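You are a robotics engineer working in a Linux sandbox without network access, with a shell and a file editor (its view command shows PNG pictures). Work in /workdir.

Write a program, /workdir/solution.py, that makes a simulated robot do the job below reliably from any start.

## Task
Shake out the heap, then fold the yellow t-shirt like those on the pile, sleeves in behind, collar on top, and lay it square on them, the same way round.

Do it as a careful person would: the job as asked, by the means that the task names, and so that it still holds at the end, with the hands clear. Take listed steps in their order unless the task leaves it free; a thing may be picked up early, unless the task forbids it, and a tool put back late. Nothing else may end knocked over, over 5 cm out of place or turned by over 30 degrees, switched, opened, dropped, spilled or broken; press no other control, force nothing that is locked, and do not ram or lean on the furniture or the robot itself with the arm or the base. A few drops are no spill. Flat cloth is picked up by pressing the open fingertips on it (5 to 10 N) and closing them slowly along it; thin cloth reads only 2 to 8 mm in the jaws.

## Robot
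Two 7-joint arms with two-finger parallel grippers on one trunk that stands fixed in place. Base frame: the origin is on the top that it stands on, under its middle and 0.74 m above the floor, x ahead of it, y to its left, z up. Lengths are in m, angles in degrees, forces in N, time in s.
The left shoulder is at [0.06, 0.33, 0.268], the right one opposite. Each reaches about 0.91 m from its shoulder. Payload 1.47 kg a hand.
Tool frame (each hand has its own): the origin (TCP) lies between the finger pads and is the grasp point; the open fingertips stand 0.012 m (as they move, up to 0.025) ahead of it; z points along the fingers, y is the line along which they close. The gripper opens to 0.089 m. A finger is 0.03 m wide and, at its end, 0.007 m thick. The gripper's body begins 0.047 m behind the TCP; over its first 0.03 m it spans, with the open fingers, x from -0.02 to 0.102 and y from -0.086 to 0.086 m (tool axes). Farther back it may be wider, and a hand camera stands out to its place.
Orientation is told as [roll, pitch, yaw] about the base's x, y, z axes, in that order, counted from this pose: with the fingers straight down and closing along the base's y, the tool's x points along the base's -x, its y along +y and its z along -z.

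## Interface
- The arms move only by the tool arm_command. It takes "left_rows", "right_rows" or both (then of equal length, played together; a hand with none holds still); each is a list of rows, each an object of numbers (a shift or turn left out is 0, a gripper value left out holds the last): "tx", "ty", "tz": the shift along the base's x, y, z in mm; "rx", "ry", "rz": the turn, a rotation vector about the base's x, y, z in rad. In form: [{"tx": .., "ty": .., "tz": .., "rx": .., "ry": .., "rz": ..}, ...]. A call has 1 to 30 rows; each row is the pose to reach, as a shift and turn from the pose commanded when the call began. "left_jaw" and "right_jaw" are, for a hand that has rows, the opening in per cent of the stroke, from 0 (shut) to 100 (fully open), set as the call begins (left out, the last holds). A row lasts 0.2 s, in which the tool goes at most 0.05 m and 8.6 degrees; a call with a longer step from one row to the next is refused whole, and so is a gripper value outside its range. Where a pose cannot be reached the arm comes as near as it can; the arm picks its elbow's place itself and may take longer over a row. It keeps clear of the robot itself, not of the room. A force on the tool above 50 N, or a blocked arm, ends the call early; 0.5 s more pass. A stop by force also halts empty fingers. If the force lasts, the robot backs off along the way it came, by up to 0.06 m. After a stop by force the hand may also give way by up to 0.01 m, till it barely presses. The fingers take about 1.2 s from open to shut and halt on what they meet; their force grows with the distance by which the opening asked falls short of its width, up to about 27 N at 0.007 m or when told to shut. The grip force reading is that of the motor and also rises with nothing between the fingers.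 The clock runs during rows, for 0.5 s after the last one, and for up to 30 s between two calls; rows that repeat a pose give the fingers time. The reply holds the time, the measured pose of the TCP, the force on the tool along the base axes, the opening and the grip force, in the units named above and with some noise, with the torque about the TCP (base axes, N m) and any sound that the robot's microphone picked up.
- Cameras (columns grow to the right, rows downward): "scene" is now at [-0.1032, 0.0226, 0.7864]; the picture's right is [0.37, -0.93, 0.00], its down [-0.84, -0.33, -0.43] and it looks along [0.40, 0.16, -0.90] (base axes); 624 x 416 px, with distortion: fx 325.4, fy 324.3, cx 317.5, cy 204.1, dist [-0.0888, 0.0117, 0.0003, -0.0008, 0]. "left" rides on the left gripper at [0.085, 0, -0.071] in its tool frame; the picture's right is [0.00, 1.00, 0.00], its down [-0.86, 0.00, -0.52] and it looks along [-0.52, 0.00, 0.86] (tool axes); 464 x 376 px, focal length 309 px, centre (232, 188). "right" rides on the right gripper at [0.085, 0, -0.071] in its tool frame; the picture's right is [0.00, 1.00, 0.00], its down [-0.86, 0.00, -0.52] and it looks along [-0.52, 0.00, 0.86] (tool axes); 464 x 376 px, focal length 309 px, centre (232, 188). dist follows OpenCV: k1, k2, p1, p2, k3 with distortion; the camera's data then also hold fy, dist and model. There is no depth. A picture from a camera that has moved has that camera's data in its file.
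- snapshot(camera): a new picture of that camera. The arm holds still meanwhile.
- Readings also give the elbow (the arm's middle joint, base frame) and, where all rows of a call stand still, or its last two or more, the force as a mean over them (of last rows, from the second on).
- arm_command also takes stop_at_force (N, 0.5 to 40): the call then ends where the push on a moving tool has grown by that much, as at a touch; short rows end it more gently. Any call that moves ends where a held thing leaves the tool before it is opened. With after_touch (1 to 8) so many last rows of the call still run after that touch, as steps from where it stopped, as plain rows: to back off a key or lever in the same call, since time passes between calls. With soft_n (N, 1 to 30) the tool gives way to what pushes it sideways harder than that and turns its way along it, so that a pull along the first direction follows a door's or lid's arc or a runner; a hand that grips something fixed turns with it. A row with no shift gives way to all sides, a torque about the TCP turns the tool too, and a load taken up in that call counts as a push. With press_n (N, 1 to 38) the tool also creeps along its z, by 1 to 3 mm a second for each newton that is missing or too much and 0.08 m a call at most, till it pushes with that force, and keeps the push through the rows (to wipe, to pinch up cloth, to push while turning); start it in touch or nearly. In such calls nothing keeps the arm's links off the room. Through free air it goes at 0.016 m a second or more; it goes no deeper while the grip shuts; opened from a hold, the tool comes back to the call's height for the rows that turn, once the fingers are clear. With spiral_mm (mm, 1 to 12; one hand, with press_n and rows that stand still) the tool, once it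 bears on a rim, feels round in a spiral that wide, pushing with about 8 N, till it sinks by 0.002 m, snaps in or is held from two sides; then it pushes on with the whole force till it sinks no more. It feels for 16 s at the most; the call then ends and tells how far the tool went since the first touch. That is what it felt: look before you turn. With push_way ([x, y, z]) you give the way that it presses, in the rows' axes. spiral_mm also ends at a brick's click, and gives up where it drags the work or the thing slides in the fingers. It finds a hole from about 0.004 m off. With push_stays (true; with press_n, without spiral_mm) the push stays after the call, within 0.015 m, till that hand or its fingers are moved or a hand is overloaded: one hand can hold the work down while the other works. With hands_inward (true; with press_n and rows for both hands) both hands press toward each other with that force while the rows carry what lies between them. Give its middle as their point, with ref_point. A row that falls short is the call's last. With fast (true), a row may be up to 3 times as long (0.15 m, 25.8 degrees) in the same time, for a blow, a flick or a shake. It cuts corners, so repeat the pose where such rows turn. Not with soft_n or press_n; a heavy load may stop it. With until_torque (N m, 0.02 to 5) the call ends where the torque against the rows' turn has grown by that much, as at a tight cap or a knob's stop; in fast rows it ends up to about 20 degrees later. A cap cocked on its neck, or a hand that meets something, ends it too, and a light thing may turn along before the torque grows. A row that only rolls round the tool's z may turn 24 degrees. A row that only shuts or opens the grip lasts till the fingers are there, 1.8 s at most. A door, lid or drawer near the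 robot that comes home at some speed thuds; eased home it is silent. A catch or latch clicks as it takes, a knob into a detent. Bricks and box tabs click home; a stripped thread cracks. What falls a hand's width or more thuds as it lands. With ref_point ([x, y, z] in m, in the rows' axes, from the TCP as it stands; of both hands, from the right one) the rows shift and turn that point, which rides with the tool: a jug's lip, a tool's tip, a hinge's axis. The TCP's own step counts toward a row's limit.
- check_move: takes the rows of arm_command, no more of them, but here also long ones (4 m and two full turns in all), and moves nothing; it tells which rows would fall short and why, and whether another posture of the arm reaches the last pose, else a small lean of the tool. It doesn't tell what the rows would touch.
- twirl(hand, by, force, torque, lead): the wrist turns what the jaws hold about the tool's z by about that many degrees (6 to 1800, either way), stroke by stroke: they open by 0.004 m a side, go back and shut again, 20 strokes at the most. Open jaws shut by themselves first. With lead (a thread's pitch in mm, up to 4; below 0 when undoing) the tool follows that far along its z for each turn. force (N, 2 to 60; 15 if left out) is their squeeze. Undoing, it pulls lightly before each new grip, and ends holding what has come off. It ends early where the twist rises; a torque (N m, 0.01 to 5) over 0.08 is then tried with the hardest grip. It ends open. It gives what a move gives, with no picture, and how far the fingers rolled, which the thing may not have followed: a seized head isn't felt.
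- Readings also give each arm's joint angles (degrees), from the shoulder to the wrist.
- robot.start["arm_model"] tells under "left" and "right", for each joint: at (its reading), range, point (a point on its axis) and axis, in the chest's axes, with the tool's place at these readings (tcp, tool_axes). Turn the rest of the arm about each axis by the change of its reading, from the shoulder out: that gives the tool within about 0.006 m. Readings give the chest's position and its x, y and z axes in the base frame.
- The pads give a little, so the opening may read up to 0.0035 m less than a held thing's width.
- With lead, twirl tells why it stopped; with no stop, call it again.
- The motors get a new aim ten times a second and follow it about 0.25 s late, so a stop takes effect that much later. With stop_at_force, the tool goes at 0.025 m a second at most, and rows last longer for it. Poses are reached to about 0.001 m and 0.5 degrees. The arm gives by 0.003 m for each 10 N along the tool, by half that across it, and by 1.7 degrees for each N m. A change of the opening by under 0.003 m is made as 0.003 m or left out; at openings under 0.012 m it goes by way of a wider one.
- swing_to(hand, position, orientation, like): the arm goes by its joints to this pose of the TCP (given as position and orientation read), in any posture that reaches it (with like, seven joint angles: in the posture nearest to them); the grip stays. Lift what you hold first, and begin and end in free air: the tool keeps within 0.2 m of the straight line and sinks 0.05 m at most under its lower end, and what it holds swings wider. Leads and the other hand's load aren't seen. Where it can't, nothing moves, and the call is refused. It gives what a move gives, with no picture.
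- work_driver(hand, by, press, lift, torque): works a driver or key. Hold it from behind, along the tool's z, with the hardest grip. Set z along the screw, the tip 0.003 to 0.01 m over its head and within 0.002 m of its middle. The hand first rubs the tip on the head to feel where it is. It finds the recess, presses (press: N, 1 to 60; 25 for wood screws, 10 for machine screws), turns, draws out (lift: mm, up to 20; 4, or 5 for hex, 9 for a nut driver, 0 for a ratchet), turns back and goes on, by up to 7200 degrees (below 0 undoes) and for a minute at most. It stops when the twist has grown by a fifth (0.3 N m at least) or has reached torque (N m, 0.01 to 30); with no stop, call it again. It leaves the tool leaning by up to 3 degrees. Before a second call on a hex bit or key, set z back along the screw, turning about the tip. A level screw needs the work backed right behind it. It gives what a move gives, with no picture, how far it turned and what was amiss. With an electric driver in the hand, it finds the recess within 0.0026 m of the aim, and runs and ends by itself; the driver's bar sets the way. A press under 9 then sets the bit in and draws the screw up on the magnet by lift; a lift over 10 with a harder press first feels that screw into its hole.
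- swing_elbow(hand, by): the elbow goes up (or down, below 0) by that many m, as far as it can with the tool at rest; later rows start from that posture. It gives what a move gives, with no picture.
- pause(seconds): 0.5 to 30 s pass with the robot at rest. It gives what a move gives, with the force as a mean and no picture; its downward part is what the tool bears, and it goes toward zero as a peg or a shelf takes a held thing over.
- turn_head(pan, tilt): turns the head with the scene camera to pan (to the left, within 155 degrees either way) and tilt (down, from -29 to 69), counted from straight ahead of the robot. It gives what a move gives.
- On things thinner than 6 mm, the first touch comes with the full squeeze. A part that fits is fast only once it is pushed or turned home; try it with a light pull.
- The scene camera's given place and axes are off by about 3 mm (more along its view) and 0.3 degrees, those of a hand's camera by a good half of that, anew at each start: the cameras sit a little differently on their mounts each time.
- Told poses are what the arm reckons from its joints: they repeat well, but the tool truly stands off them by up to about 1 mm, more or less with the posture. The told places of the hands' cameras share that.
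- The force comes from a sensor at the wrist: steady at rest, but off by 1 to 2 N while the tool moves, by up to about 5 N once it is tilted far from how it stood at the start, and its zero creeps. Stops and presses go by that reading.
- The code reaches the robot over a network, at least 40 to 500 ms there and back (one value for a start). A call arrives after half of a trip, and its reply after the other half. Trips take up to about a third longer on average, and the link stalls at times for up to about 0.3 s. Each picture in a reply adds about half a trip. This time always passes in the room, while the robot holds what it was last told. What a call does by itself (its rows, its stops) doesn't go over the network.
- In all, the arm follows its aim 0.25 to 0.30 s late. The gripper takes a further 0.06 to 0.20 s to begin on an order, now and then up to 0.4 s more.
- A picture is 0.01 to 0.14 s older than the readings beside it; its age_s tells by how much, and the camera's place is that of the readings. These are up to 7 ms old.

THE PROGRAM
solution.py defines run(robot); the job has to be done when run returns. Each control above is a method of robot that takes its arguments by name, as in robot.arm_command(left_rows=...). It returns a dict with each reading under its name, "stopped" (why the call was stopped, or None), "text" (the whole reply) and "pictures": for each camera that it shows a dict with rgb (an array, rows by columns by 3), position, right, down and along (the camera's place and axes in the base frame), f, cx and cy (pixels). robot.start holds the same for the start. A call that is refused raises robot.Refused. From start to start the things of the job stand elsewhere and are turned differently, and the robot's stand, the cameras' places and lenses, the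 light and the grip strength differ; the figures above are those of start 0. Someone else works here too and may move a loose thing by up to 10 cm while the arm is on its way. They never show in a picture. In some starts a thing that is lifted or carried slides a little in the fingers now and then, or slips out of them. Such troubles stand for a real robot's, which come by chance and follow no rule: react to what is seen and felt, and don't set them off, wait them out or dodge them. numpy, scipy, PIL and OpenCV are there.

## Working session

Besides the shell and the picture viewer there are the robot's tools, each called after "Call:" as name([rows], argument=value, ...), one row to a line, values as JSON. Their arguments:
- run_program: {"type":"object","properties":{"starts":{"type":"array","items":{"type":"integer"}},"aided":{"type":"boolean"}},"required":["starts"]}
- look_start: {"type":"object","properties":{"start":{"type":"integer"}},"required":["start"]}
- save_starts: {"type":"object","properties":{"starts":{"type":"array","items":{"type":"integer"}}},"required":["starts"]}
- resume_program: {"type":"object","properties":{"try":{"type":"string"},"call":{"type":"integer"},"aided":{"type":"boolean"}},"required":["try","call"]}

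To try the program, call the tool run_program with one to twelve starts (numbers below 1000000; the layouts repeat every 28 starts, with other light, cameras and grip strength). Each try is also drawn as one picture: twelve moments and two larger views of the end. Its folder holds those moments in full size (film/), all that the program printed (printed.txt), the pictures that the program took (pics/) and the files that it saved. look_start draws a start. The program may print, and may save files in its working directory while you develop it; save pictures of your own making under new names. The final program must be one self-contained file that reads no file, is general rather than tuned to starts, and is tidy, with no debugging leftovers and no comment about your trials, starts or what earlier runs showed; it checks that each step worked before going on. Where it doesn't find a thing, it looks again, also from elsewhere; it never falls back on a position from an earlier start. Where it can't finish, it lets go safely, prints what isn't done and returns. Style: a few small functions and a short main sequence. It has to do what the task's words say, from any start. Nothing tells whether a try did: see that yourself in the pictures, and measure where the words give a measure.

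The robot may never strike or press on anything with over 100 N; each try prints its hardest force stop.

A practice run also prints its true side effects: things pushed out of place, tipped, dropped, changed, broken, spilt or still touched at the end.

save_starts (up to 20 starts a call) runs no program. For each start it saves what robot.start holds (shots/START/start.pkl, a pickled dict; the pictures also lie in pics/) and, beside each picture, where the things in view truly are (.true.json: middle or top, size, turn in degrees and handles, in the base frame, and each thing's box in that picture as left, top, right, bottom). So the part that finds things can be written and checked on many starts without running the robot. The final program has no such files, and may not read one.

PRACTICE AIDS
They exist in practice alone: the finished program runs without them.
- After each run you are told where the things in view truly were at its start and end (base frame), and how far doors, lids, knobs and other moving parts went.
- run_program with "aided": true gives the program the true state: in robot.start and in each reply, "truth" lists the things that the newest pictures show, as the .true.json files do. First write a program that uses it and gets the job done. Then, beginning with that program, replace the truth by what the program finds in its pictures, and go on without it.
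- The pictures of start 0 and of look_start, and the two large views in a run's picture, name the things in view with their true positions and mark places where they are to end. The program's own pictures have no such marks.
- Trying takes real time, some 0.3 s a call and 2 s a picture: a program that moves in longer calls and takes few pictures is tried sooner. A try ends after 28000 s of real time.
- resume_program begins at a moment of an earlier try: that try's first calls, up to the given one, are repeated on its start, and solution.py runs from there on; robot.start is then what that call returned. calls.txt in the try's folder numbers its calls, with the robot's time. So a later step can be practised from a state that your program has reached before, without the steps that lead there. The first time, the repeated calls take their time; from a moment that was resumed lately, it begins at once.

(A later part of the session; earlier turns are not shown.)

View /workdir/tmp/p1.png

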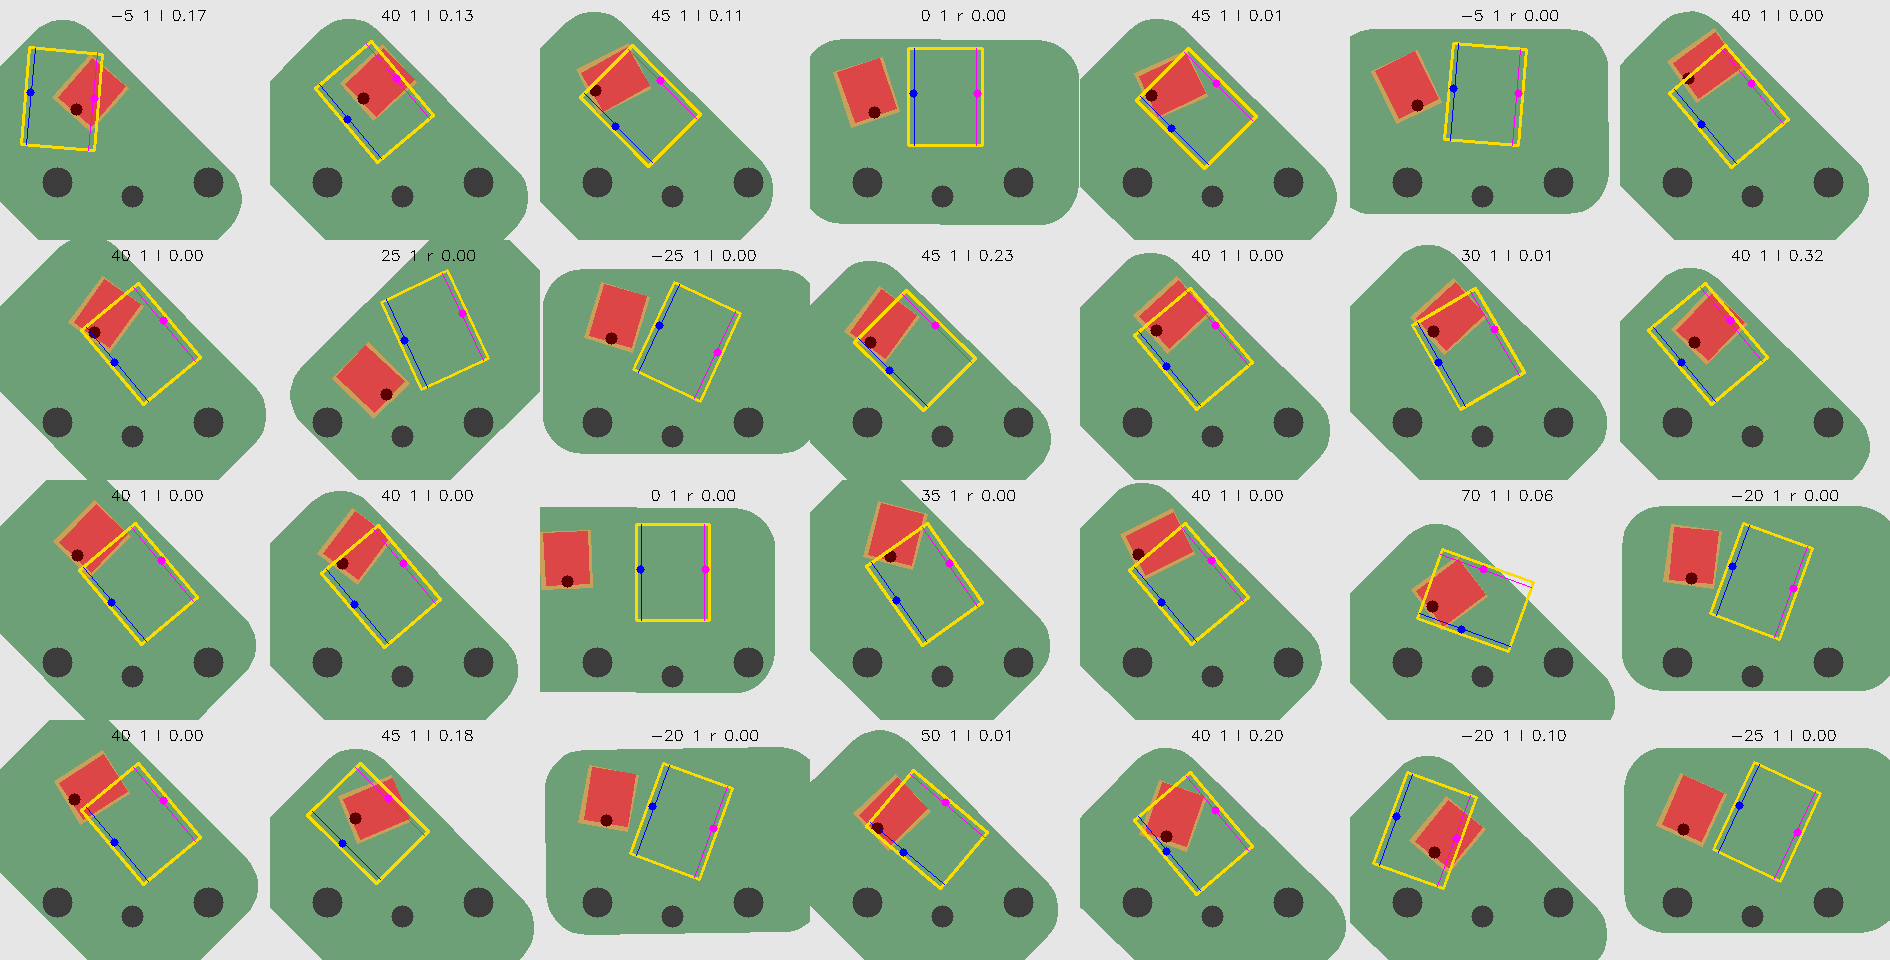

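Call:
run_program(starts=[0,1,2,19,26,17,8,3,18,24,20,13], aided=true)

```text
start 0: the program ran to its end; ended at 132 s after 54 calls; force stops 0; side effects: child tee is still touched; picture: runs/013_start0/film.png
truly, at the start (base frame, m): yellow t-shirt middle [0.213, 0.093, 0.028], its own corners (two of the hem, then the upper outer ends) [[0.227, 0.029, 0.002], [0.291, 0.095, 0.002], [0.3, 0.135, 0.001], [0.162, 0.015, 0.001]], the middle of its top edge [0.184, 0.19, 0.002], 20% lying open; folded red t-shirt middle [0.451, 0.178, 0.039], turned 49.0 degrees; folded blue t-shirt middle [0.446, 0.191, 0.018], turned 46.0 degrees; bamboo board middle [0.449, 0.185, 0.004], turned 48.0 degrees
truly, at the end (base frame, m): yellow t-shirt middle [0.289, 0.28, 0.015], its own corners (two of the hem, then the upper outer ends) [[0.461, 0.122, 0.052], [0.474, 0.371, 0.001], [0.244, 0.502, 0.009], [0.192, 0.082, 0.001]], the middle of its top edge [0.332, 0.286, 0.001], 60% lying open; folded red t-shirt middle [0.461, 0.195, 0.039], turned 52.0 degrees; folded blue t-shirt middle [0.451, 0.199, 0.018], turned 47.0 degrees; bamboo board middle [0.454, 0.189, 0.004], turned 48.0 degrees
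aborted Setback('the fingers did not catch the cloth')

start 1: the program ran to its end; ended at 240 s after 107 calls; force stops 0; side effects: none; picture: runs/013_start1/film.png
truly, at the start (base frame, m): yellow t-shirt middle [0.229, 0.05, 0.028], its own corners (two of the hem, then the upper outer ends) [[0.268, -0.002, 0.002], [0.298, 0.085, 0.002], [0.29, 0.125, 0.001], [0.214, -0.042, 0.001]], the middle of its top edge [0.162, 0.127, 0.002], 21% lying open; folded red t-shirt middle [0.495, 0.1, 0.039], turned 44.0 degrees; folded blue t-shirt middle [0.495, 0.114, 0.018], turned 41.0 degrees; bamboo board middle [0.493, 0.107, 0.004], turned 42.0 degrees
truly, at the end (base frame, m): yellow t-shirt middle [0.502, 0.069, 0.065], its own corners (two of the hem, then the upper outer ends) [[0.384, 0.119, 0.026], [0.409, 0.065, 0.046], [0.446, 0.016, 0.04], [0.508, 0.077, 0.069]], the middle of its top edge [0.468, 0.178, 0.064], 25% lying open

start 2: the program ran to its end; ended at 193 s after 77 calls; force stops 0; side effects: child tee is still touched; picture: runs/013_start2/film.png
truly, at the start (base frame, m): yellow t-shirt middle [0.276, 0.153, 0.028], its own corners (two of the hem, then the upper outer ends) [[0.287, 0.089, 0.002], [0.354, 0.152, 0.002], [0.365, 0.191, 0.001], [0.22, 0.079, 0.001]], the middle of its top edge [0.253, 0.253, 0.002], 21% lying open; folded red t-shirt middle [0.507, 0.25, 0.039], turned 29.0 degrees; folded blue t-shirt middle [0.51, 0.262, 0.018], turned 26.0 degrees; bamboo board middle [0.507, 0.257, 0.004], turned 27.0 degrees
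truly, at the end (base frame, m): yellow t-shirt middle [0.367, 0.016, 0.008], its own corners (two of the hem, then the upper outer ends) [[0.192, -0.011, 0.004], [0.422, 0.185, 0.01], [0.43, 0.06, 0.021], [0.214, -0.089, 0.001]], the middle of its top edge [0.314, 0.124, 0.003], 48% lying open; folded red t-shirt middle [0.509, 0.251, 0.039], turned 29.0 degrees; bamboo board middle [0.507, 0.257, 0.004], turned 27.0 degrees; folded blue t-shirt middle [0.51, 0.262, 0.018], turned 26.0 degrees
aborted Setback('a move of the arms fell short')

start 19: the program ran to its end; ended at 161 s after 71 calls; force stops 0; side effects: child tee is still touched; picture: runs/013_start19/film.png
truly, at the start (base frame, m): yellow t-shirt middle [0.131, 0.019, 0.028], its own corners (two of the hem, then the upper outer ends) [[0.184, -0.021, 0.002], [0.189, 0.071, 0.002], [0.17, 0.107, 0.001], [0.143, -0.074, 0.001]], the middle of its top edge [0.046, 0.074, 0.002], 21% lying open; folded red t-shirt middle [0.361, 0.139, 0.039], turned 37.0 degrees; folded blue t-shirt middle [0.365, 0.156, 0.018], turned 35.0 degrees; bamboo board middle [0.359, 0.146, 0.004], turned 36.0 degrees
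truly, at the end (base frame, m): yellow t-shirt middle [0.354, 0.032, 0.021], its own corners (two of the hem, then the upper outer ends) [[0.506, 0.119, 0.015], [0.297, 0.25, 0.032], [0.185, 0.007, 0.002], [0.497, -0.054, -0.077]], the middle of its top edge [0.308, -0.14, 0.002], 73% lying open; bamboo board middle [0.359, 0.147, 0.004], turned 36.0 degrees; folded red t-shirt middle [0.369, 0.152, 0.039], turned 32.0 degrees
aborted Setback('a move of the arms fell short')

start 26: the program ran to its end; ended at 197 s after 89 calls; force stops 0; side effects: none; picture: runs/013_start26/film.png
truly, at the start (base frame, m): yellow t-shirt middle [0.214, -0.011, 0.028], its own corners (two of the hem, then the upper outer ends) [[0.243, -0.069, 0.002], [0.288, 0.011, 0.002], [0.288, 0.051, 0.003], [0.183, -0.099, 0.001]], the middle of its top edge [0.161, 0.077, 0.002], 21% lying open; folded red t-shirt middle [0.355, 0.147, 0.039], turned 51.0 degrees; folded blue t-shirt middle [0.347, 0.159, 0.018], turned 49.0 degrees; bamboo board middle [0.352, 0.154, 0.004], turned 50.0 degrees
truly, at the end (base frame, m): yellow t-shirt middle [0.383, 0.023, 0.017], its own corners (two of the hem, then the upper outer ends) [[0.216, 0.012, 0.002], [0.452, 0.189, 0.057], [0.5, 0.202, 0.024], [0.245, -0.127, 0.001]], the middle of its top edge [0.298, 0.098, 0.022], 50% lying open; folded red t-shirt middle [0.35, 0.205, 0.039], turned 51.0 degrees; folded blue t-shirt middle [0.344, 0.214, 0.018], turned 49.0 degrees; bamboo board middle [0.351, 0.203, 0.004], turned 51.0 degrees
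aborted Setback('the right hand cannot get to the cloth')

start 17: the program ran to its end; ended at 88 s after 40 calls; force stops 0; side effects: none; picture: runs/013_start17/film.png
truly, at the start (base frame, m): yellow t-shirt middle [0.394, 0.033, 0.028], its own corners (two of the hem, then the upper outer ends) [[0.417, -0.028, 0.002], [0.47, 0.047, 0.002], [0.473, 0.088, 0.001], [0.355, -0.052, 0.001]], the middle of its top edge [0.35, 0.125, 0.002], 20% lying open; folded red t-shirt middle [0.616, 0.203, 0.039], turned 76.0 degrees; folded blue t-shirt middle [0.611, 0.215, 0.018], turned 74.0 degrees; bamboo board middle [0.611, 0.208, 0.004], turned 75.0 degrees
truly, at the end (base frame, m): yellow t-shirt middle [0.492, -0.007, 0.016], its own corners (two of the hem, then the upper outer ends) [[0.452, 0.05, 0.002], [0.588, 0.099, 0.004], [0.606, 0.123, 0.057], [0.322, -0.2, 0.01]], the middle of its top edge [0.403, 0.047, 0.002], 40% lying open; folded red t-shirt middle [0.616, 0.203, 0.039], turned 76.0 degrees; folded blue t-shirt middle [0.611, 0.215, 0.018], turned 74.0 degrees; bamboo board middle [0.611, 0.208, 0.004], turned 75.0 degrees
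aborted Setback('the right hand cannot get to the cloth')

start 8: the program ran to its end; ended at 176 s after 85 calls; force stops 0; side effects: none; picture: runs/013_start8/film.png
truly, at the start (base frame, m): yellow t-shirt middle [0.412, -0.04, 0.028], its own corners (two of the hem, then the upper outer ends) [[0.456, 0.008, 0.002], [0.365, 0.021, 0.002], [0.327, 0.006, 0.001], [0.505, -0.037, 0.001]], the middle of its top edge [0.349, -0.121, 0.002], 20% lying open; folded red t-shirt middle [0.248, 0.143, 0.039], turned 137.0 degrees; folded blue t-shirt middle [0.235, 0.14, 0.018], turned 134.0 degrees; bamboo board middle [0.241, 0.14, 0.004], turned 135.0 degrees
truly, at the end (base frame, m): yellow t-shirt middle [0.365, -0.094, 0.011], its own corners (two of the hem, then the upper outer ends) [[0.413, -0.252, 0.002], [0.185, -0.054, 0.002], [0.222, 0.014, 0.022], [0.495, -0.28, 0.003]], the middle of its top edge [0.283, -0.157, 0.008], 50% lying open; folded red t-shirt middle [0.248, 0.143, 0.039], turned 137.0 degrees; folded blue t-shirt middle [0.235, 0.14, 0.018], turned 134.0 degrees; bamboo board middle [0.241, 0.14, 0.004], turned 135.0 degrees
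aborted Setback('the right hand cannot get to the cloth')

start 3: the program ran to its end; ended at 252 s after 107 calls; force stops 0; side effects: none; picture: runs/013_start3/film.png
truly, at the start (base frame, m): yellow t-shirt middle [0.437, -0.016, 0.028], its own corners (two of the hem, then the upper outer ends) [[0.5, -0.033, 0.002], [0.471, 0.054, 0.002], [0.44, 0.08, 0.001], [0.482, -0.098, 0.001]], the middle of its top edge [0.337, 0.003, 0.002], 20% lying open; folded red t-shirt middle [0.459, 0.33, 0.039], turned 109.0 degrees; folded blue t-shirt middle [0.446, 0.331, 0.018], turned 107.0 degrees; bamboo board middle [0.451, 0.331, 0.004], turned 108.0 degrees
truly, at the end (base frame, m): yellow t-shirt middle [0.477, 0.328, 0.064], its own corners (two of the hem, then the upper outer ends) [[0.38, 0.258, 0.051], [0.405, 0.294, 0.051], [0.468, 0.297, 0.055], [0.447, 0.367, 0.066]], the middle of its top edge [0.372, 0.295, 0.054], 27% lying open

start 18: the program ran to its end; ended at 214 s after 107 calls; force stops 0; side effects: none; picture: runs/013_start18/film.png
truly, at the start (base frame, m): yellow t-shirt middle [0.305, 0.151, 0.028], its own corners (two of the hem, then the upper outer ends) [[0.344, 0.098, 0.002], [0.375, 0.185, 0.002], [0.367, 0.225, 0.001], [0.29, 0.058, 0.001]], the middle of its top edge [0.239, 0.228, 0.002], 20% lying open; folded red t-shirt middle [0.573, 0.233, 0.039], turned 27.0 degrees; folded blue t-shirt middle [0.575, 0.244, 0.018], turned 25.0 degrees; bamboo board middle [0.573, 0.24, 0.004], turned 26.0 degrees
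truly, at the end (base frame, m): yellow t-shirt middle [0.58, 0.211, 0.065], its own corners (two of the hem, then the upper outer ends) [[0.513, 0.278, 0.063], [0.536, 0.258, 0.051], [0.538, 0.215, 0.05], [0.61, 0.26, 0.069]], the middle of its top edge [0.531, 0.317, 0.051], 27% lying open

start 24: the program ran to its end; ended at 114 s after 54 calls; force stops 0; side effects: child tee is still touched; picture: runs/013_start24/film.png
truly, at the start (base frame, m): yellow t-shirt middle [0.315, 0.013, 0.028], its own corners (two of the hem, then the upper outer ends) [[0.354, -0.039, 0.002], [0.385, 0.048, 0.002], [0.377, 0.088, 0.001], [0.3, -0.079, 0.001]], the middle of its top edge [0.248, 0.09, 0.002], 21% lying open; folded red t-shirt middle [0.453, 0.214, 0.039], turned 45.0 degrees; folded blue t-shirt middle [0.452, 0.228, 0.018], turned 42.0 degrees; bamboo board middle [0.451, 0.221, 0.004], turned 43.0 degrees
truly, at the end (base frame, m): yellow t-shirt middle [0.454, 0.178, 0.034], its own corners (two of the hem, then the upper outer ends) [[0.271, 0.087, 0.001], [0.339, 0.349, 0.002], [0.612, 0.336, 0.002], [0.407, -0.024, 0.009]], the middle of its top edge [0.419, 0.219, 0.055], 57% lying open; folded red t-shirt middle [0.464, 0.205, 0.039], turned 46.0 degrees; folded blue t-shirt middle [0.461, 0.219, 0.018], turned 44.0 degrees; bamboo board middle [0.455, 0.219, 0.004], turned 44.0 degrees
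aborted Setback('the fingers did not catch the cloth')

start 20: the program ran to its end; ended at 248 s after 107 calls; force stops 0; side effects: none; picture: runs/013_start20/film.png
truly, at the start (base frame, m): yellow t-shirt middle [0.484, -0.093, 0.028], its own corners (two of the hem, then the upper outer ends) [[0.545, -0.119, 0.002], [0.527, -0.029, 0.002], [0.5, 0.002, 0.001], [0.518, -0.18, 0.001]], the middle of its top edge [0.388, -0.061, 0.002], 20% lying open; folded red t-shirt middle [0.524, 0.258, 0.039], turned 84.0 degrees; folded blue t-shirt middle [0.515, 0.272, 0.018], turned 81.0 degrees; bamboo board middle [0.518, 0.262, 0.004], turned 82.0 degrees
truly, at the end (base frame, m): yellow t-shirt middle [0.534, 0.244, 0.064], its own corners (two of the hem, then the upper outer ends) [[0.432, 0.234, 0.051], [0.457, 0.246, 0.052], [0.514, 0.223, 0.051], [0.514, 0.287, 0.068]], the middle of its top edge [0.426, 0.26, 0.052], 25% lying open

start 13: the program ran to its end; ended at 101 s after 50 calls; force stops 0; side effects: child tee is still touched; picture: runs/013_start13/film.png
truly, at the start (base frame, m): yellow t-shirt middle [0.161, 0.086, 0.028], its own corners (two of the hem, then the upper outer ends) [[0.182, 0.024, 0.002], [0.238, 0.097, 0.002], [0.243, 0.138, 0.001], [0.118, 0.004, 0.001]], the middle of its top edge [0.122, 0.181, 0.002], 21% lying open; folded red t-shirt middle [0.477, 0.183, 0.039], turned 46.0 degrees; folded blue t-shirt middle [0.475, 0.196, 0.018], turned 44.0 degrees; bamboo board middle [0.475, 0.19, 0.004], turned 45.0 degrees
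truly, at the end (base frame, m): yellow t-shirt middle [0.308, 0.284, 0.023], its own corners (two of the hem, then the upper outer ends) [[0.466, 0.096, 0.051], [0.483, 0.372, 0.093], [0.261, 0.524, 0.011], [0.213, 0.091, 0.001]], the middle of its top edge [0.345, 0.299, 0.003], 62% lying open; folded red t-shirt middle [0.479, 0.184, 0.039], turned 47.0 degrees; folded blue t-shirt middle [0.476, 0.196, 0.018], turned 44.0 degrees; bamboo board middle [0.475, 0.189, 0.004], turned 45.0 degrees
aborted Setback('a move of the arms fell short')
```

```bash
cd /workdir; python3 tmp/looks.py runs/013_start{1,3,18,20,8,2}; cp tmp/a.png tmp/b.png; python3 tmp/looks.py runs/013_start{0,13,17,19,24,26}
```

```text
(no output)
```

View /workdir/tmp/b.png

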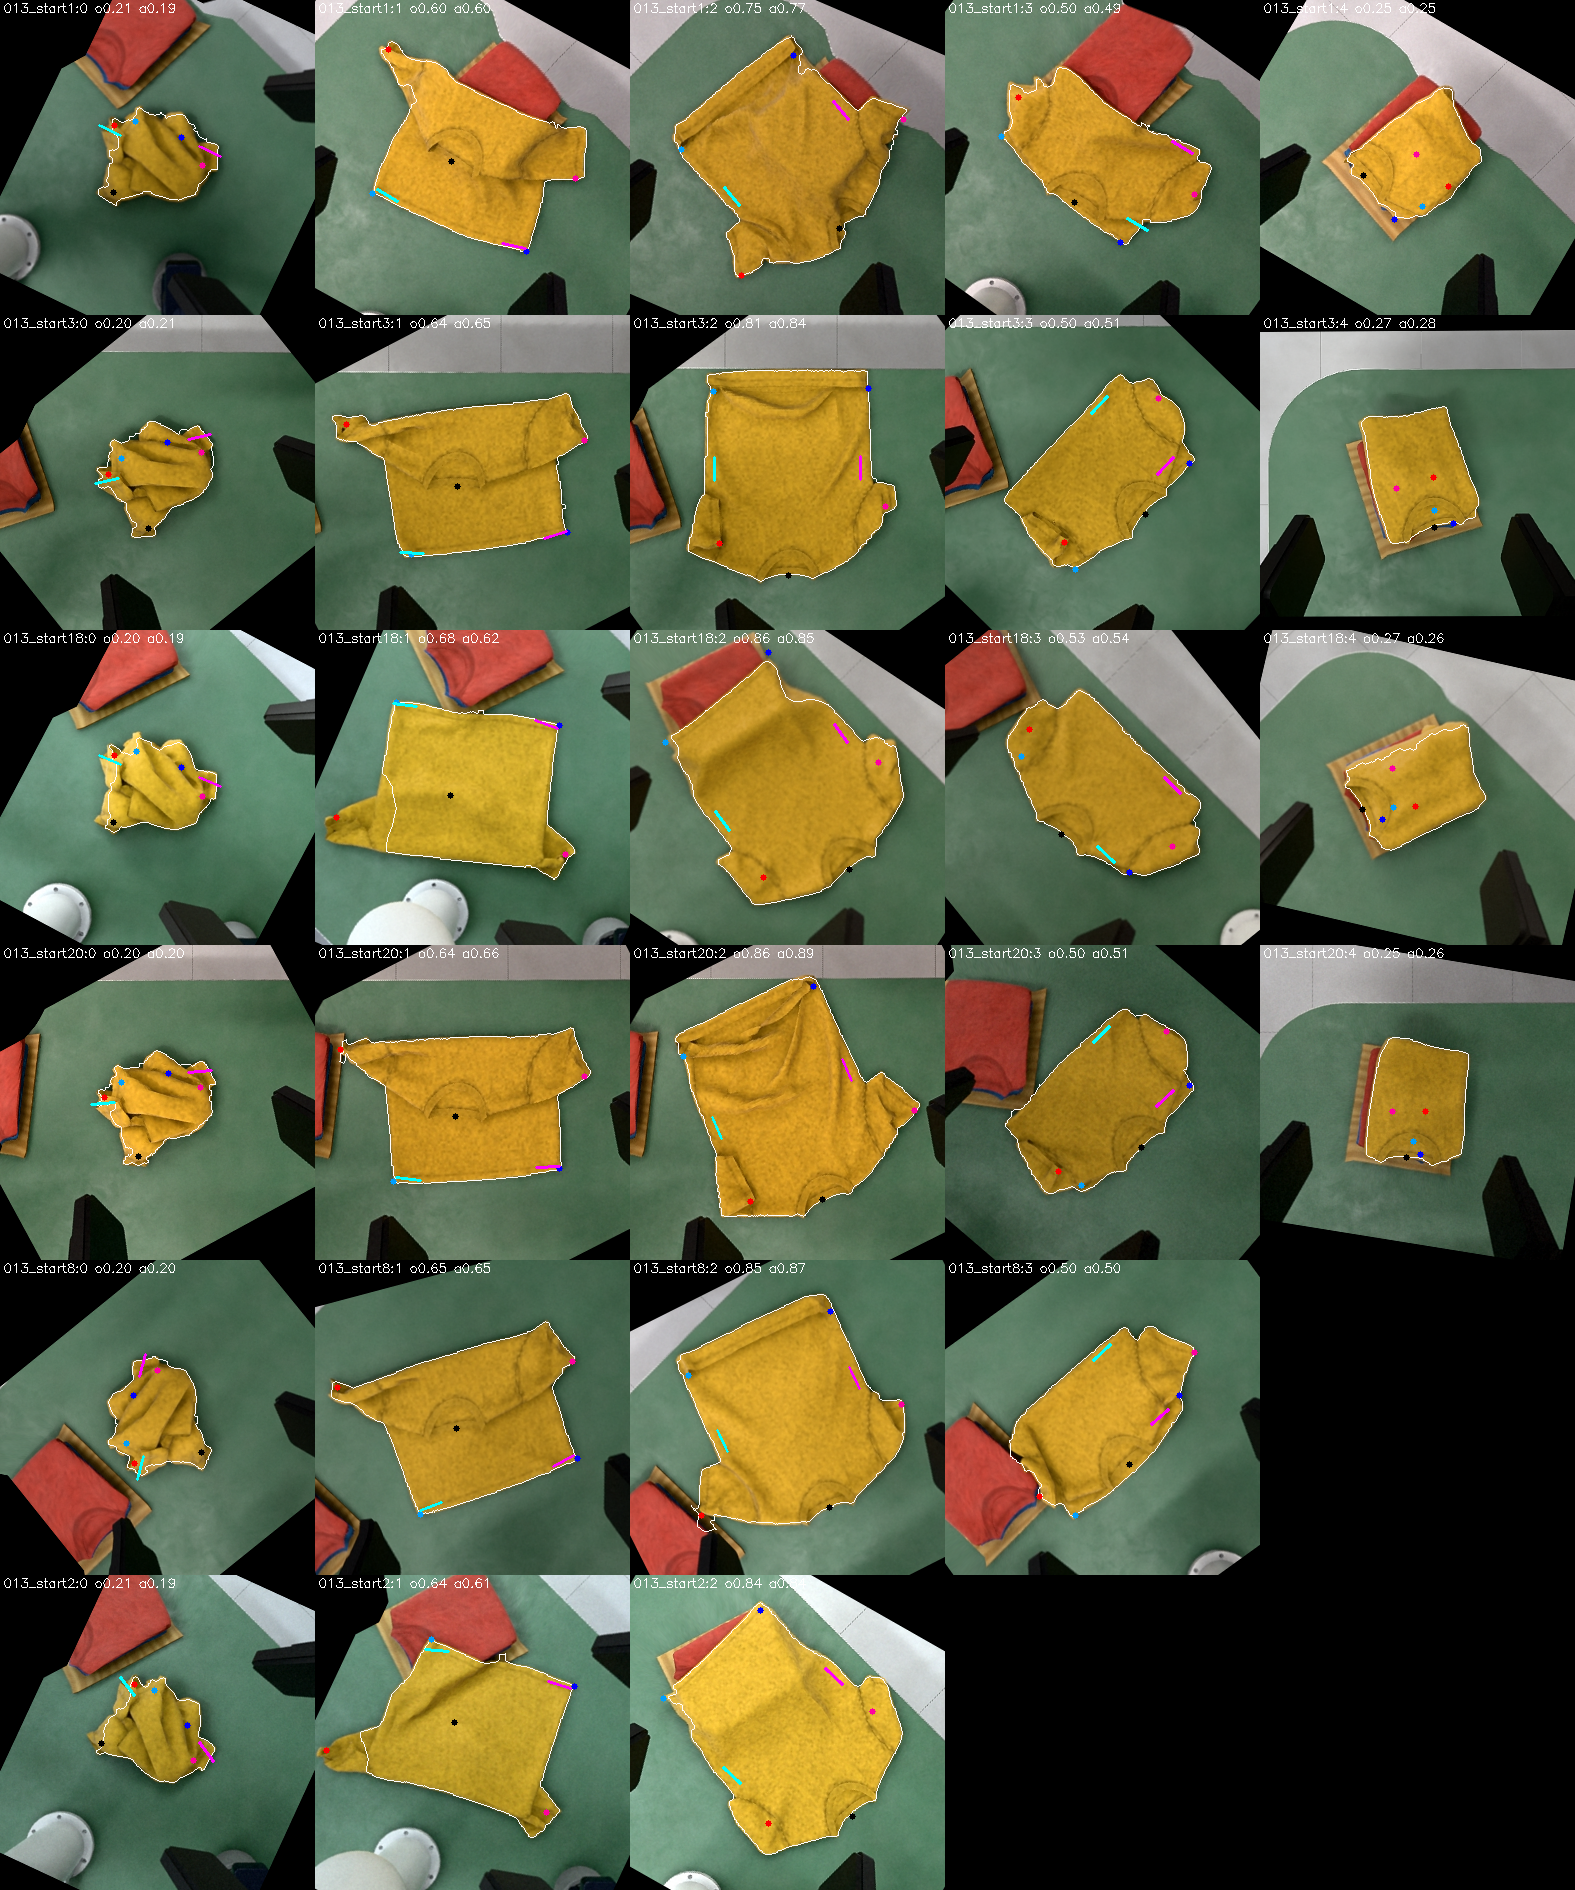

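View /workdir/tmp/a.png

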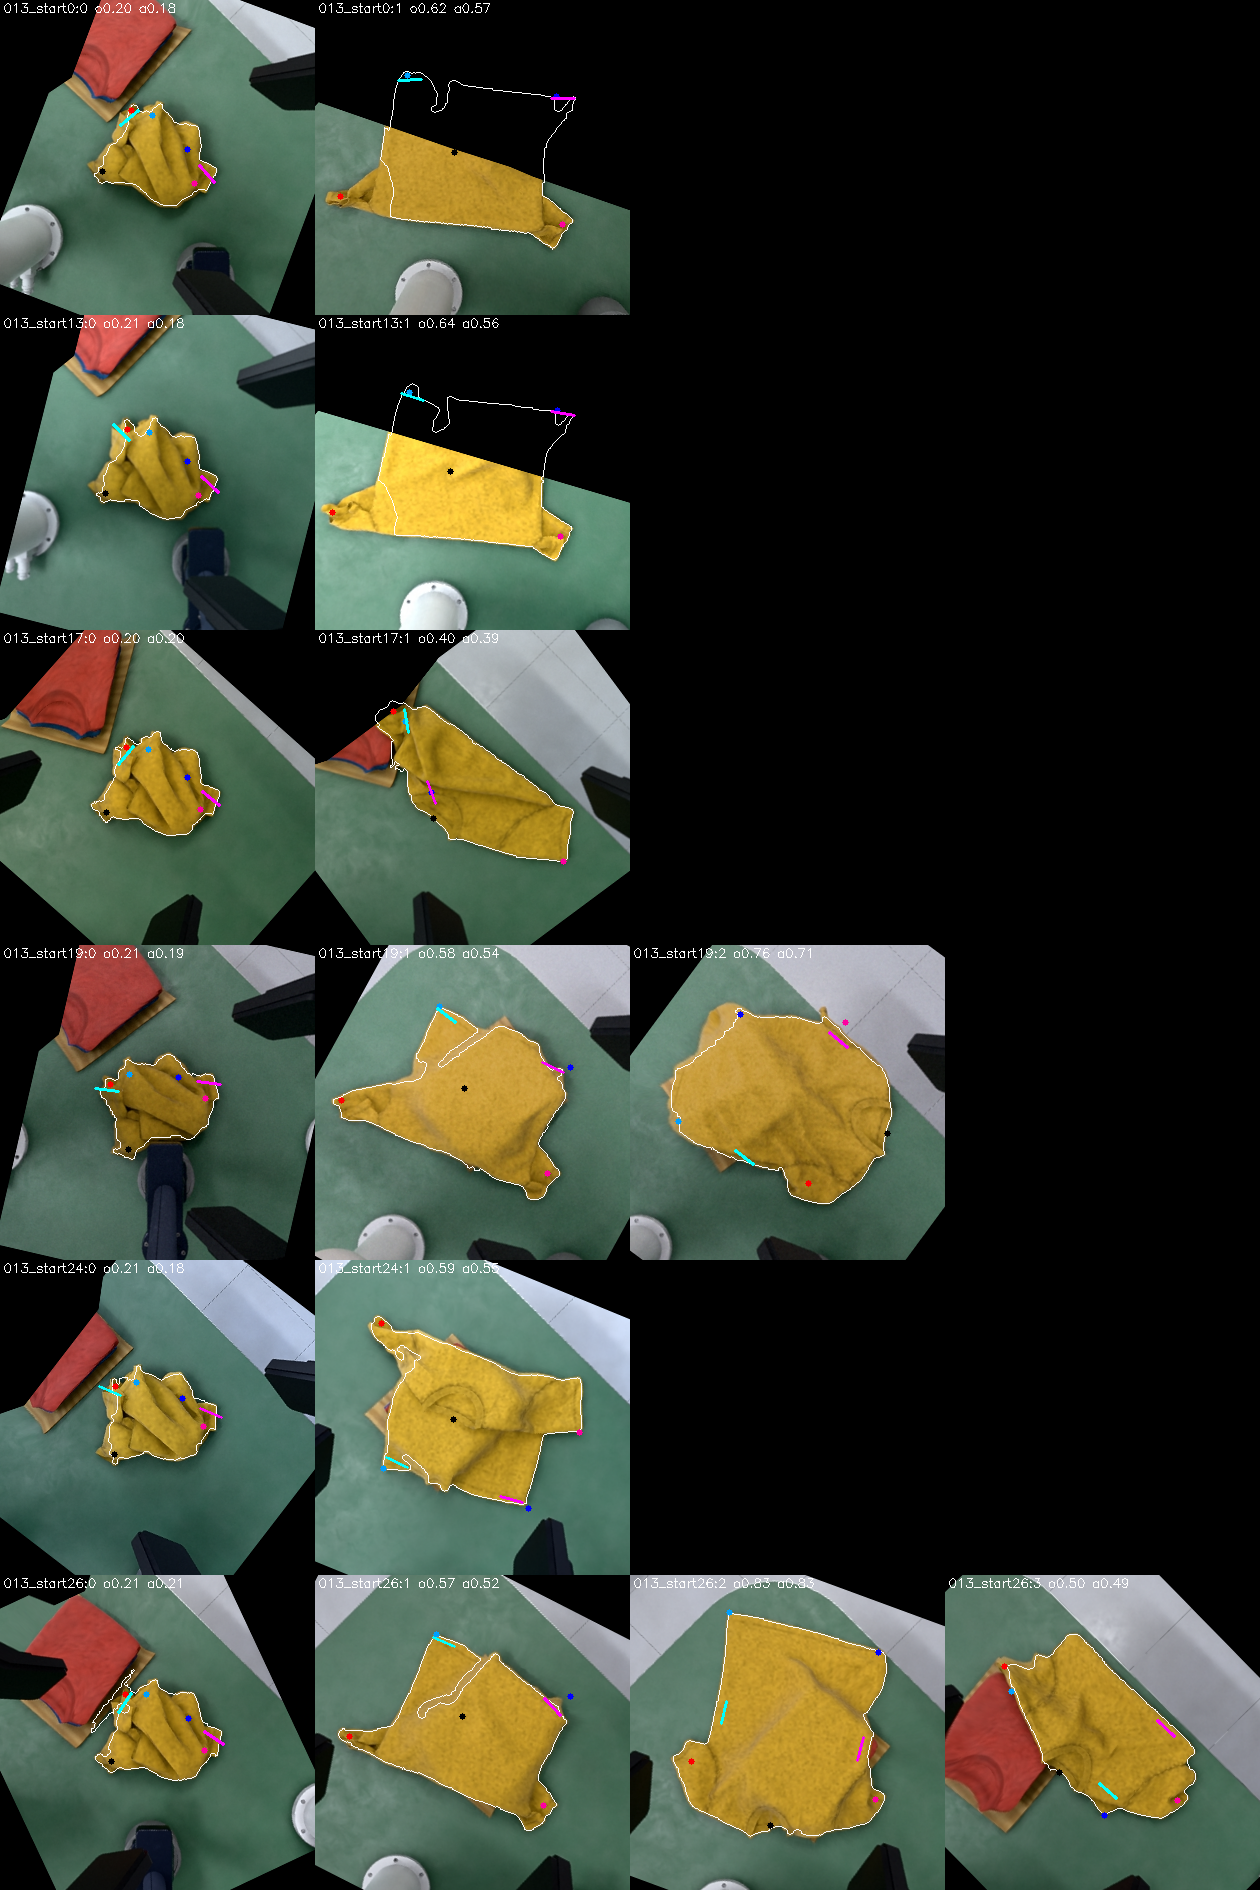

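```bash
cd /workdir; for k in 0 2 19 26 8 24 13; do echo "== $k"; grep -v "fit_outline\|has_moved\|pinch_at\|^  File\|^    \|Traceback" runs/013_start$k/log.txt | tail -11 | cut -c1-390; done
```

```text
== 0
[24 56 r411] plan_lay -> [[0.21, 0.3, -10.0], -1]
[26 63 r512] before let_go l [0.246, 0.504, 0.01, -113.126, 0.0, 0.0] gap=0.0047 gf=27 F=[0.3, -0.9, 0.3] q=[-5, -20, -48, 171, -34, 27, -133] | r [0.174, 0.096, 0.01, -22.928, 0.0, 0.0] gap=0.0031 gf=28 F=[0.9, 1.0, 0.8] q=[46, 17, 28, 134, -15, 31, 109] |
[29 69 r597] hang_by_corners -> [[0.21, 0.3, -10.0], -1, 0.414]
[36 84 r627] LOOK 1 area 0.57 {'top_z': 0.057, 'own_corners': [[0.433, 0.092, 0.055], [0.473, 0.376, 0.002], [0.244, 0.502, 0.009], [0.191, 0.081, 0.001]], 'neck': [0.328, 0.285, 0.002], 'lies_open': 0.62}
[36 84 r629] find_hem -> [[0.478, 0.397], [0.43, 0.08]]
[36 84 r629] TAKE {'left': [0.466, 0.371, 91.5], 'right': [0.43, 0.08, 91.5]} [90, [[0.35, 0.0]], 35]
[45 109 r784] press_and_close l [0.467, 0.371, 0.004, 1.599, 0.405, -0.189] gap=0.0039 gf=9 F=[-0.5, -1.5, 8.0] q=[-6, 11, 0, 142, 0, 26, -4] | r [0.43, 0.083, 0.05, 1.6, -0.011, 0.4] gap=0.0000 gf=23 F=[-2.1, -0.5, 7.7] q=[56, 27, -9, 108, 6, 45, 42] |
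[49 119 r907] press_and_close l [0.467, 0.371, 0.004, 1.599, 0.405, -0.189] gap=0.0035 gf=8 F=[-0.3, -0.7, 7.7] q=[-6, 11, 0, 142, 0, 26, -4] | r [0.428, 0.085, 0.045, 1.6, 0.197, 0.106] gap=0.0000 gf=21 F=[-0.3, -2.4, 8.7] q=[56, 28, -9, 108, 6, 45, 43] |
[53 130 r1031] press_and_close l [0.467, 0.371, 0.004, 1.599, 0.405, -0.189] gap=0.0035 gf=9 F=[-0.3, -0.8, 7.7] q=[-6, 11, 0, 142, 0, 26, -4] | r [0.42, 0.094, 0.032, 1.601, 0.192, 0.305] gap=0.0000 gf=22 F=[-1.8, -1.8, 6.7] q=[57, 29, -8, 108, 6, 43, 44] |
<run_path>.Setback: the fingers did not catch the cloth

== 2
[61 152 r992] middle_pinches -> [[0.497, 0.06, 225.5], [0.309, 0.254, 225.5]]
[61 152 r992] collar_hand -> left
[61 152 r992] plan_lay -> [[0.41, -0.05, -50.0], 1]
[61 152 r992] TAKE {'left': [0.309, 0.254, 225.5], 'right': [0.497, 0.06, 225.5]} [40.0, [[0.41, -0.05], [0.278, 0.108]]]
[70 175 r1124] press_and_close l [0.311, 0.254, 0.003, -44.6, 0.426, -0.28] gap=0.0040 gf=28 F=[-0.8, -1.5, 6.7] q=[61, -17, -54, 170, -35, 24, -4] | r [0.5, 0.061, 0.003, 135.7, 0.349, 0.358] gap=0.0040 gf=6 F=[0.2, 0.1, 7.2] q=[39, 37, 3, 100, -3, 43, -92] |
[72 180 r1170]   TEXT arm_command ["stopped in row 3 (left hand): the force on the tool changed by as much as was asked; the commanded pose now lies on the row's line, as far along as the tool got"]
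[73 181 r1179] pull_taut l [0.301, 0.262, 0.282, -44.599, 0.0, 0.0] gap=0.0040 gf=28 F=[0.3, -0.6, 0.1] q=[56, -53, -25, 141, -20, 90, -4] | r [0.505, 0.051, 0.282, 135.7, 0.0, 0.0] gap=0.0040 gf=5 F=[0.1, -0.1, 0.2] q=[36, 23, 5, 74, -2, 83, -94] |
[75 190 r1258] before let_go l [0.523, 0.044, 0.01, -138.805, -12.856, 15.321] gap=0.0036 gf=27 F=[-0.1, 0.1, 1.5] q=[175, -64, -119, 80, -54, 88, -76] | r [0.297, -0.144, 0.01, 41.494, -12.856, 15.321] gap=0.0040 gf=6 F=[0.2, 0.2, 1.0] q=[35, -2, -7, 158, 36, 34, -46] |
[77 192 r1279]   TEXT arm_command ['left hand out of reach, approached as far as the arm can: row 3 (row 3: joint 1 at its end (1 is at the shoulder); short by 0.006 m and 0.0 degrees)']
<run_path>.Setback: a move of the arms fell short

== 19
[51 115 r856] before let_go l [0.286, 0.271, 0.057, 60.661, 0.0, 0.0] gap=0.0025 gf=26 F=[1.2, -0.9, 0.1] q=[-2, -36, 22, 174, 19, 42, 62] | r [0.514, 0.189, 0.027, 70.461, 0.0, 0.0] gap=0.0025 gf=8 F=[-1.8, 0.4, 2.0] q=[59, 58, -18, 61, 17, 64, -29] |
[54 124 r926] hang_by_corners -> [[0.4, 0.23, 70.0], 1, 0.242]
[61 139 r945] LOOK 2 area 0.71 {'top_z': 0.068, 'own_corners': [[0.506, 0.136, 0.014], [0.303, 0.253, 0.03], [0.185, 0.007, 0.003], [0.49, -0.065, -0.082]], 'neck': [0.28, -0.144, 0.003], 'lies_open': 0.76}
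[61 139 r946] find_flat -> [0.331, 0.048, 232.5]
[61 139 r946] middle_pinches -> [[0.457, -0.051, 232.5], [0.233, 0.128, 232.5]]
[61 139 r946] collar_hand -> left
[61 139 r946] plan_lay -> [[0.42, -0.04, -50.0], 1]
[61 139 r946] TAKE {'left': [0.233, 0.128, 232.5], 'right': [0.457, -0.051, 232.5]} [40.0, [[0.42, -0.04], [0.288, 0.118]]]
[70 159 r1071] press_and_close l [0.245, 0.118, 0.01, -37.307, 0.89, -1.307] gap=0.0000 gf=19 F=[-1.5, 1.1, 7.1] q=[-13, -27, 74, 165, 53, 33, -25] | r [0.46, -0.05, 0.003, 142.5, 0.384, 0.336] gap=0.0040 gf=8 F=[-1.3, -0.7, 8.6] q=[33, 22, 2, 125, -1, 32, -107] |
<run_path>.Setback: a move of the arms fell short

== 26
[72 168 r1305]   TEXT arm_command ["stopped in row 3 (left hand): the force on the tool changed by as much as was asked; the commanded pose now lies on the row's line, as far along as the tool got"]
[73 169 r1312] pull_taut l [0.441, 0.344, 0.281, 75.8, 0.0, 0.0] gap=0.0043 gf=18 F=[0.5, -1.1, -0.5] q=[-10, -19, 7, 124, 2, 75, 72] | r [0.366, 0.06, 0.281, 75.998, 0.0, 0.0] gap=0.0035 gf=28 F=[-0.3, 0.4, -0.2] q=[48, 3, 4, 101, 0, 76, -24] |
[75 174 r1345] before let_go l [0.534, 0.084, 0.01, 45.623, 0.0, 0.0] gap=0.0043 gf=17 F=[-0.4, -0.4, 0.7] q=[10, 29, 18, 113, -14, 39, 83] | r [0.326, -0.124, 0.01, 45.821, 0.0, 0.0] gap=0.0035 gf=27 F=[-0.3, 0.2, 0.7] q=[38, -1, 0, 156, 1, 24, -9] |
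[85 193 r1379] LOOK 3 area 0.49 {'top_z': 0.075, 'own_corners': [[0.216, 0.012, 0.002], [0.452, 0.189, 0.057], [0.5, 0.202, 0.024], [0.245, -0.127, 0.001]], 'neck': [0.298, 0.098, 0.022], 'lies_open': 0.5}
[85 193 r1379] find_half -> [[0.454, -0.047, 137.0], 0.22]
[85 193 r1379] collar_hand -> left
[85 193 r1379] TAKE {'left': [0.263, 0.006, 227.0], 'right': [0.381, -0.104, 227.0]} [143.0, [[0.425, 0.211], [0.311, 0.061]]]
[88 196 r1383] REFUSED swing_to {'hand': 'right', 'position': [0.38121848143627346, -0.1042106589008768, 0.184], 'orientation': [1.2722218725854067e-14, 0.0, 137.00000000000003], 'like': [35.10396507308266, 0.0, 0.0, 100.0, 0.0, 80.0, 78.10396507308269]} it found no way there; nothing moved
[89 196 r1383] REFUSED swing_to {'hand': 'right', 'position': [0.38121848143627346, -0.1042106589008768, 0.184], 'orientation': [2.5444437451708134e-14, -1.2722218725854067e-14, -42.99999999999997], 'like': [35.10396507308266, 0.0, 0.0, 100.0, 0.0, 80.0, -101.89603492691731]} it found no way there; nothing moved
<run_path>.Setback: the right hand cannot get to the cloth

== 8
[68 141 r877] press_and_close l [0.455, 0.014, 0.004, -64.5, 0.262, -0.318] gap=0.0037 gf=28 F=[-0.1, -0.1, 8.0] q=[36, 25, 2, 121, -2, 34, -25] | r [0.575, -0.234, 0.003, -64.6, 0.095, 0.266] gap=0.0037 gf=28 F=[-1.1, -0.3, 8.2] q=[24, 28, -14, 116, 11, 37, 67] |
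[70 145 r913]   TEXT arm_command ["stopped in row 3 (right hand): the force on the tool changed by as much as was asked; the commanded pose now lies on the row's line, as far along as the tool got"]
[71 146 r918] pull_taut l [0.449, 0.02, 0.281, -64.6, 0.0, 0.0] gap=0.0037 gf=28 F=[0.2, -0.1, 0.1] q=[34, 4, 4, 100, 0, 77, -26] | r [0.574, -0.239, 0.281, -64.6, 0.0, 0.0] gap=0.0037 gf=28 F=[-0.1, 0.3, -0.3] q=[25, 9, -17, 94, 2, 78, 73] |
[73 153 r974] before let_go l [0.318, 0.062, 0.065, -45.358, -24.749, -24.749] gap=0.0033 gf=28 F=[0.1, -0.1, -0.4] q=[32, 5, -5, 140, 42, 56, -49] | r [0.522, -0.142, 0.01, -45.358, -24.749, -24.749] gap=0.0037 gf=28 F=[-0.7, 0.8, 0.3] q=[33, 51, -8, 76, -5, 87, 73] |
[82 171 r1017] LOOK 3 area 0.50 {'top_z': 0.059, 'own_corners': [[0.413, -0.252, 0.002], [0.185, -0.054, 0.002], [0.222, 0.014, 0.022], [0.495, -0.28, 0.003]], 'neck': [0.283, -0.157, 0.008], 'lies_open': 0.5}
[82 171 r1018] find_half -> [[0.444, -0.028, 222.0], 0.223]
[82 171 r1018] collar_hand -> right
[82 171 r1018] TAKE {'left': [0.495, -0.105, 312.0], 'right': [0.373, -0.215, 312.0]} [48.0, [[0.188, 0.219], [0.329, 0.093]]]
[85 176 r1023] REFUSED swing_to {'hand': 'right', 'position': [0.372868423966467, -0.21521673932366384, 0.184], 'orientation': [0.0, 0.0, -138.0], 'like': [20.14676945645676, 0.0, 0.0, 100.0, 0.0, 80.0, -21.853230543543305]} it found no way there; nothing moved
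<run_path>.Setback: the right hand cannot get to the cloth

== 24
[26 59 r477] before let_go l [0.621, 0.345, 0.01, -32.02, 0.0, 0.0] gap=0.0036 gf=26 F=[-1.5, -2.2, 1.2] q=[26, 37, -31, 105, 26, 45, -51] | r [0.479, -0.045, 0.01, -32.219, 0.0, 0.0] gap=0.0036 gf=10 F=[-0.1, 3.2, 0.8] q=[16, 26, 19, 120, -13, 37, 76] |
[29 65 r567] hang_by_corners -> [[0.55, 0.15, -20.0], 1, 0.414]
[36 77 r587] LOOK 1 area 0.55 {'top_z': 0.074, 'own_corners': [[0.265, 0.065, 0.002], [0.341, 0.341, 0.002], [0.617, 0.345, 0.002], [0.409, -0.032, 0.01]], 'neck': [0.435, 0.208, 0.055], 'lies_open': 0.59}
[36 77 r589] find_hem -> [[0.588, 0.266], [0.497, -0.041]]
[36 77 r589] HEM BY TRUTH
[36 77 r589] TAKE {'left': [0.353, 0.315, 64.604], 'right': [0.283, 0.097, 74.604]} [90, [[0.35, 0.0]], 50]
[45 95 r701] press_and_close l [0.354, 0.315, 0.01, -25.701, 0.184, -0.31] gap=0.0000 gf=21 F=[-0.9, -0.8, 7.5] q=[-62, -20, 74, 162, 42, 30, -53] | r [0.285, 0.1, 0.003, -15.5, 0.15, 0.166] gap=0.0036 gf=26 F=[-0.3, 0.6, 8.0] q=[60, 22, 3, 126, -2, 32, 79] |
[49 104 r811] press_and_close l [0.355, 0.308, 0.016, -25.4, -0.133, -0.047] gap=0.0000 gf=20 F=[0.0, 0.3, 0.2] q=[-60, -22, 72, 162, 41, 32, -50] | r [0.285, 0.1, 0.003, -15.5, 0.15, 0.166] gap=0.0036 gf=26 F=[-0.2, 0.3, 8.3] q=[60, 22, 3, 126, -2, 32, 79] |
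[53 113 r921] press_and_close l [0.361, 0.301, 0.025, -25.5, 0.181, -0.086] gap=0.0000 gf=18 F=[0.1, 0.0, 0.1] q=[-57, -23, 70, 160, 41, 34, -49] | r [0.285, 0.1, 0.003, -15.5, 0.15, 0.166] gap=0.0036 gf=26 F=[-0.3, 0.4, 8.2] q=[60, 22, 3, 126, -2, 32, 79] |
<run_path>.Setback: the fingers did not catch the cloth

== 13
[24 48 r306] plan_lay -> [[0.23, 0.3, -10.0], -1]
[26 56 r415] before let_go l [0.265, 0.499, 0.01, -22.289, 0.0, 0.0] gap=0.0040 gf=28 F=[0.1, -1.3, 1.1] q=[-38, -13, -2, 170, -2, 23, -60] | r [0.195, 0.101, 0.01, -22.389, 0.0, 0.0] gap=0.0027 gf=28 F=[0.2, 0.8, 0.3] q=[46, 18, 26, 132, -15, 32, 106] |
[29 61 r488] hang_by_corners -> [[0.23, 0.3, -10.0], -1, 0.404]
[36 74 r507] LOOK 1 area 0.56 {'top_z': 0.058, 'own_corners': [[0.454, 0.097, 0.054], [0.487, 0.377, 0.002], [0.26, 0.524, 0.012], [0.213, 0.09, 0.001]], 'neck': [0.338, 0.299, 0.005], 'lies_open': 0.64}
[36 74 r509] find_hem -> [[0.495, 0.4], [0.448, 0.084]]
[36 74 r509] TAKE {'left': [0.479, 0.372, 71.5], 'right': [0.448, 0.086, 81.5]} [90, [[0.35, 0.0]], 35]
[45 91 r608] press_and_close l [0.48, 0.371, 0.004, -18.9, 0.095, -0.032] gap=0.0027 gf=28 F=[-0.5, -1.9, 7.3] q=[-7, 13, 1, 139, -1, 28, -24] | r [0.448, 0.086, 0.046, -8.6, 0.228, 0.168] gap=0.0000 gf=21 F=[-2.5, -1.4, 7.9] q=[46, 30, 1, 104, -1, 46, 56] |
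[49 100 r721] press_and_close l [0.48, 0.371, 0.004, -18.9, 0.095, -0.032] gap=0.0027 gf=28 F=[-0.4, -1.5, 7.2] q=[-7, 13, 1, 139, -1, 28, -24] | r [0.443, 0.091, 0.04, -8.601, 0.267, -0.243] gap=0.0200 gf=23 F=[-2.8, -1.8, 8.1] q=[47, 30, 1, 104, -1, 46, 57] |
[50 101 r734]   TEXT arm_command ['stopped in row 3 (right hand): the held thing left the tool; the commanded pose is now the measured one']
<run_path>.Setback: a move of the arms fell short
```

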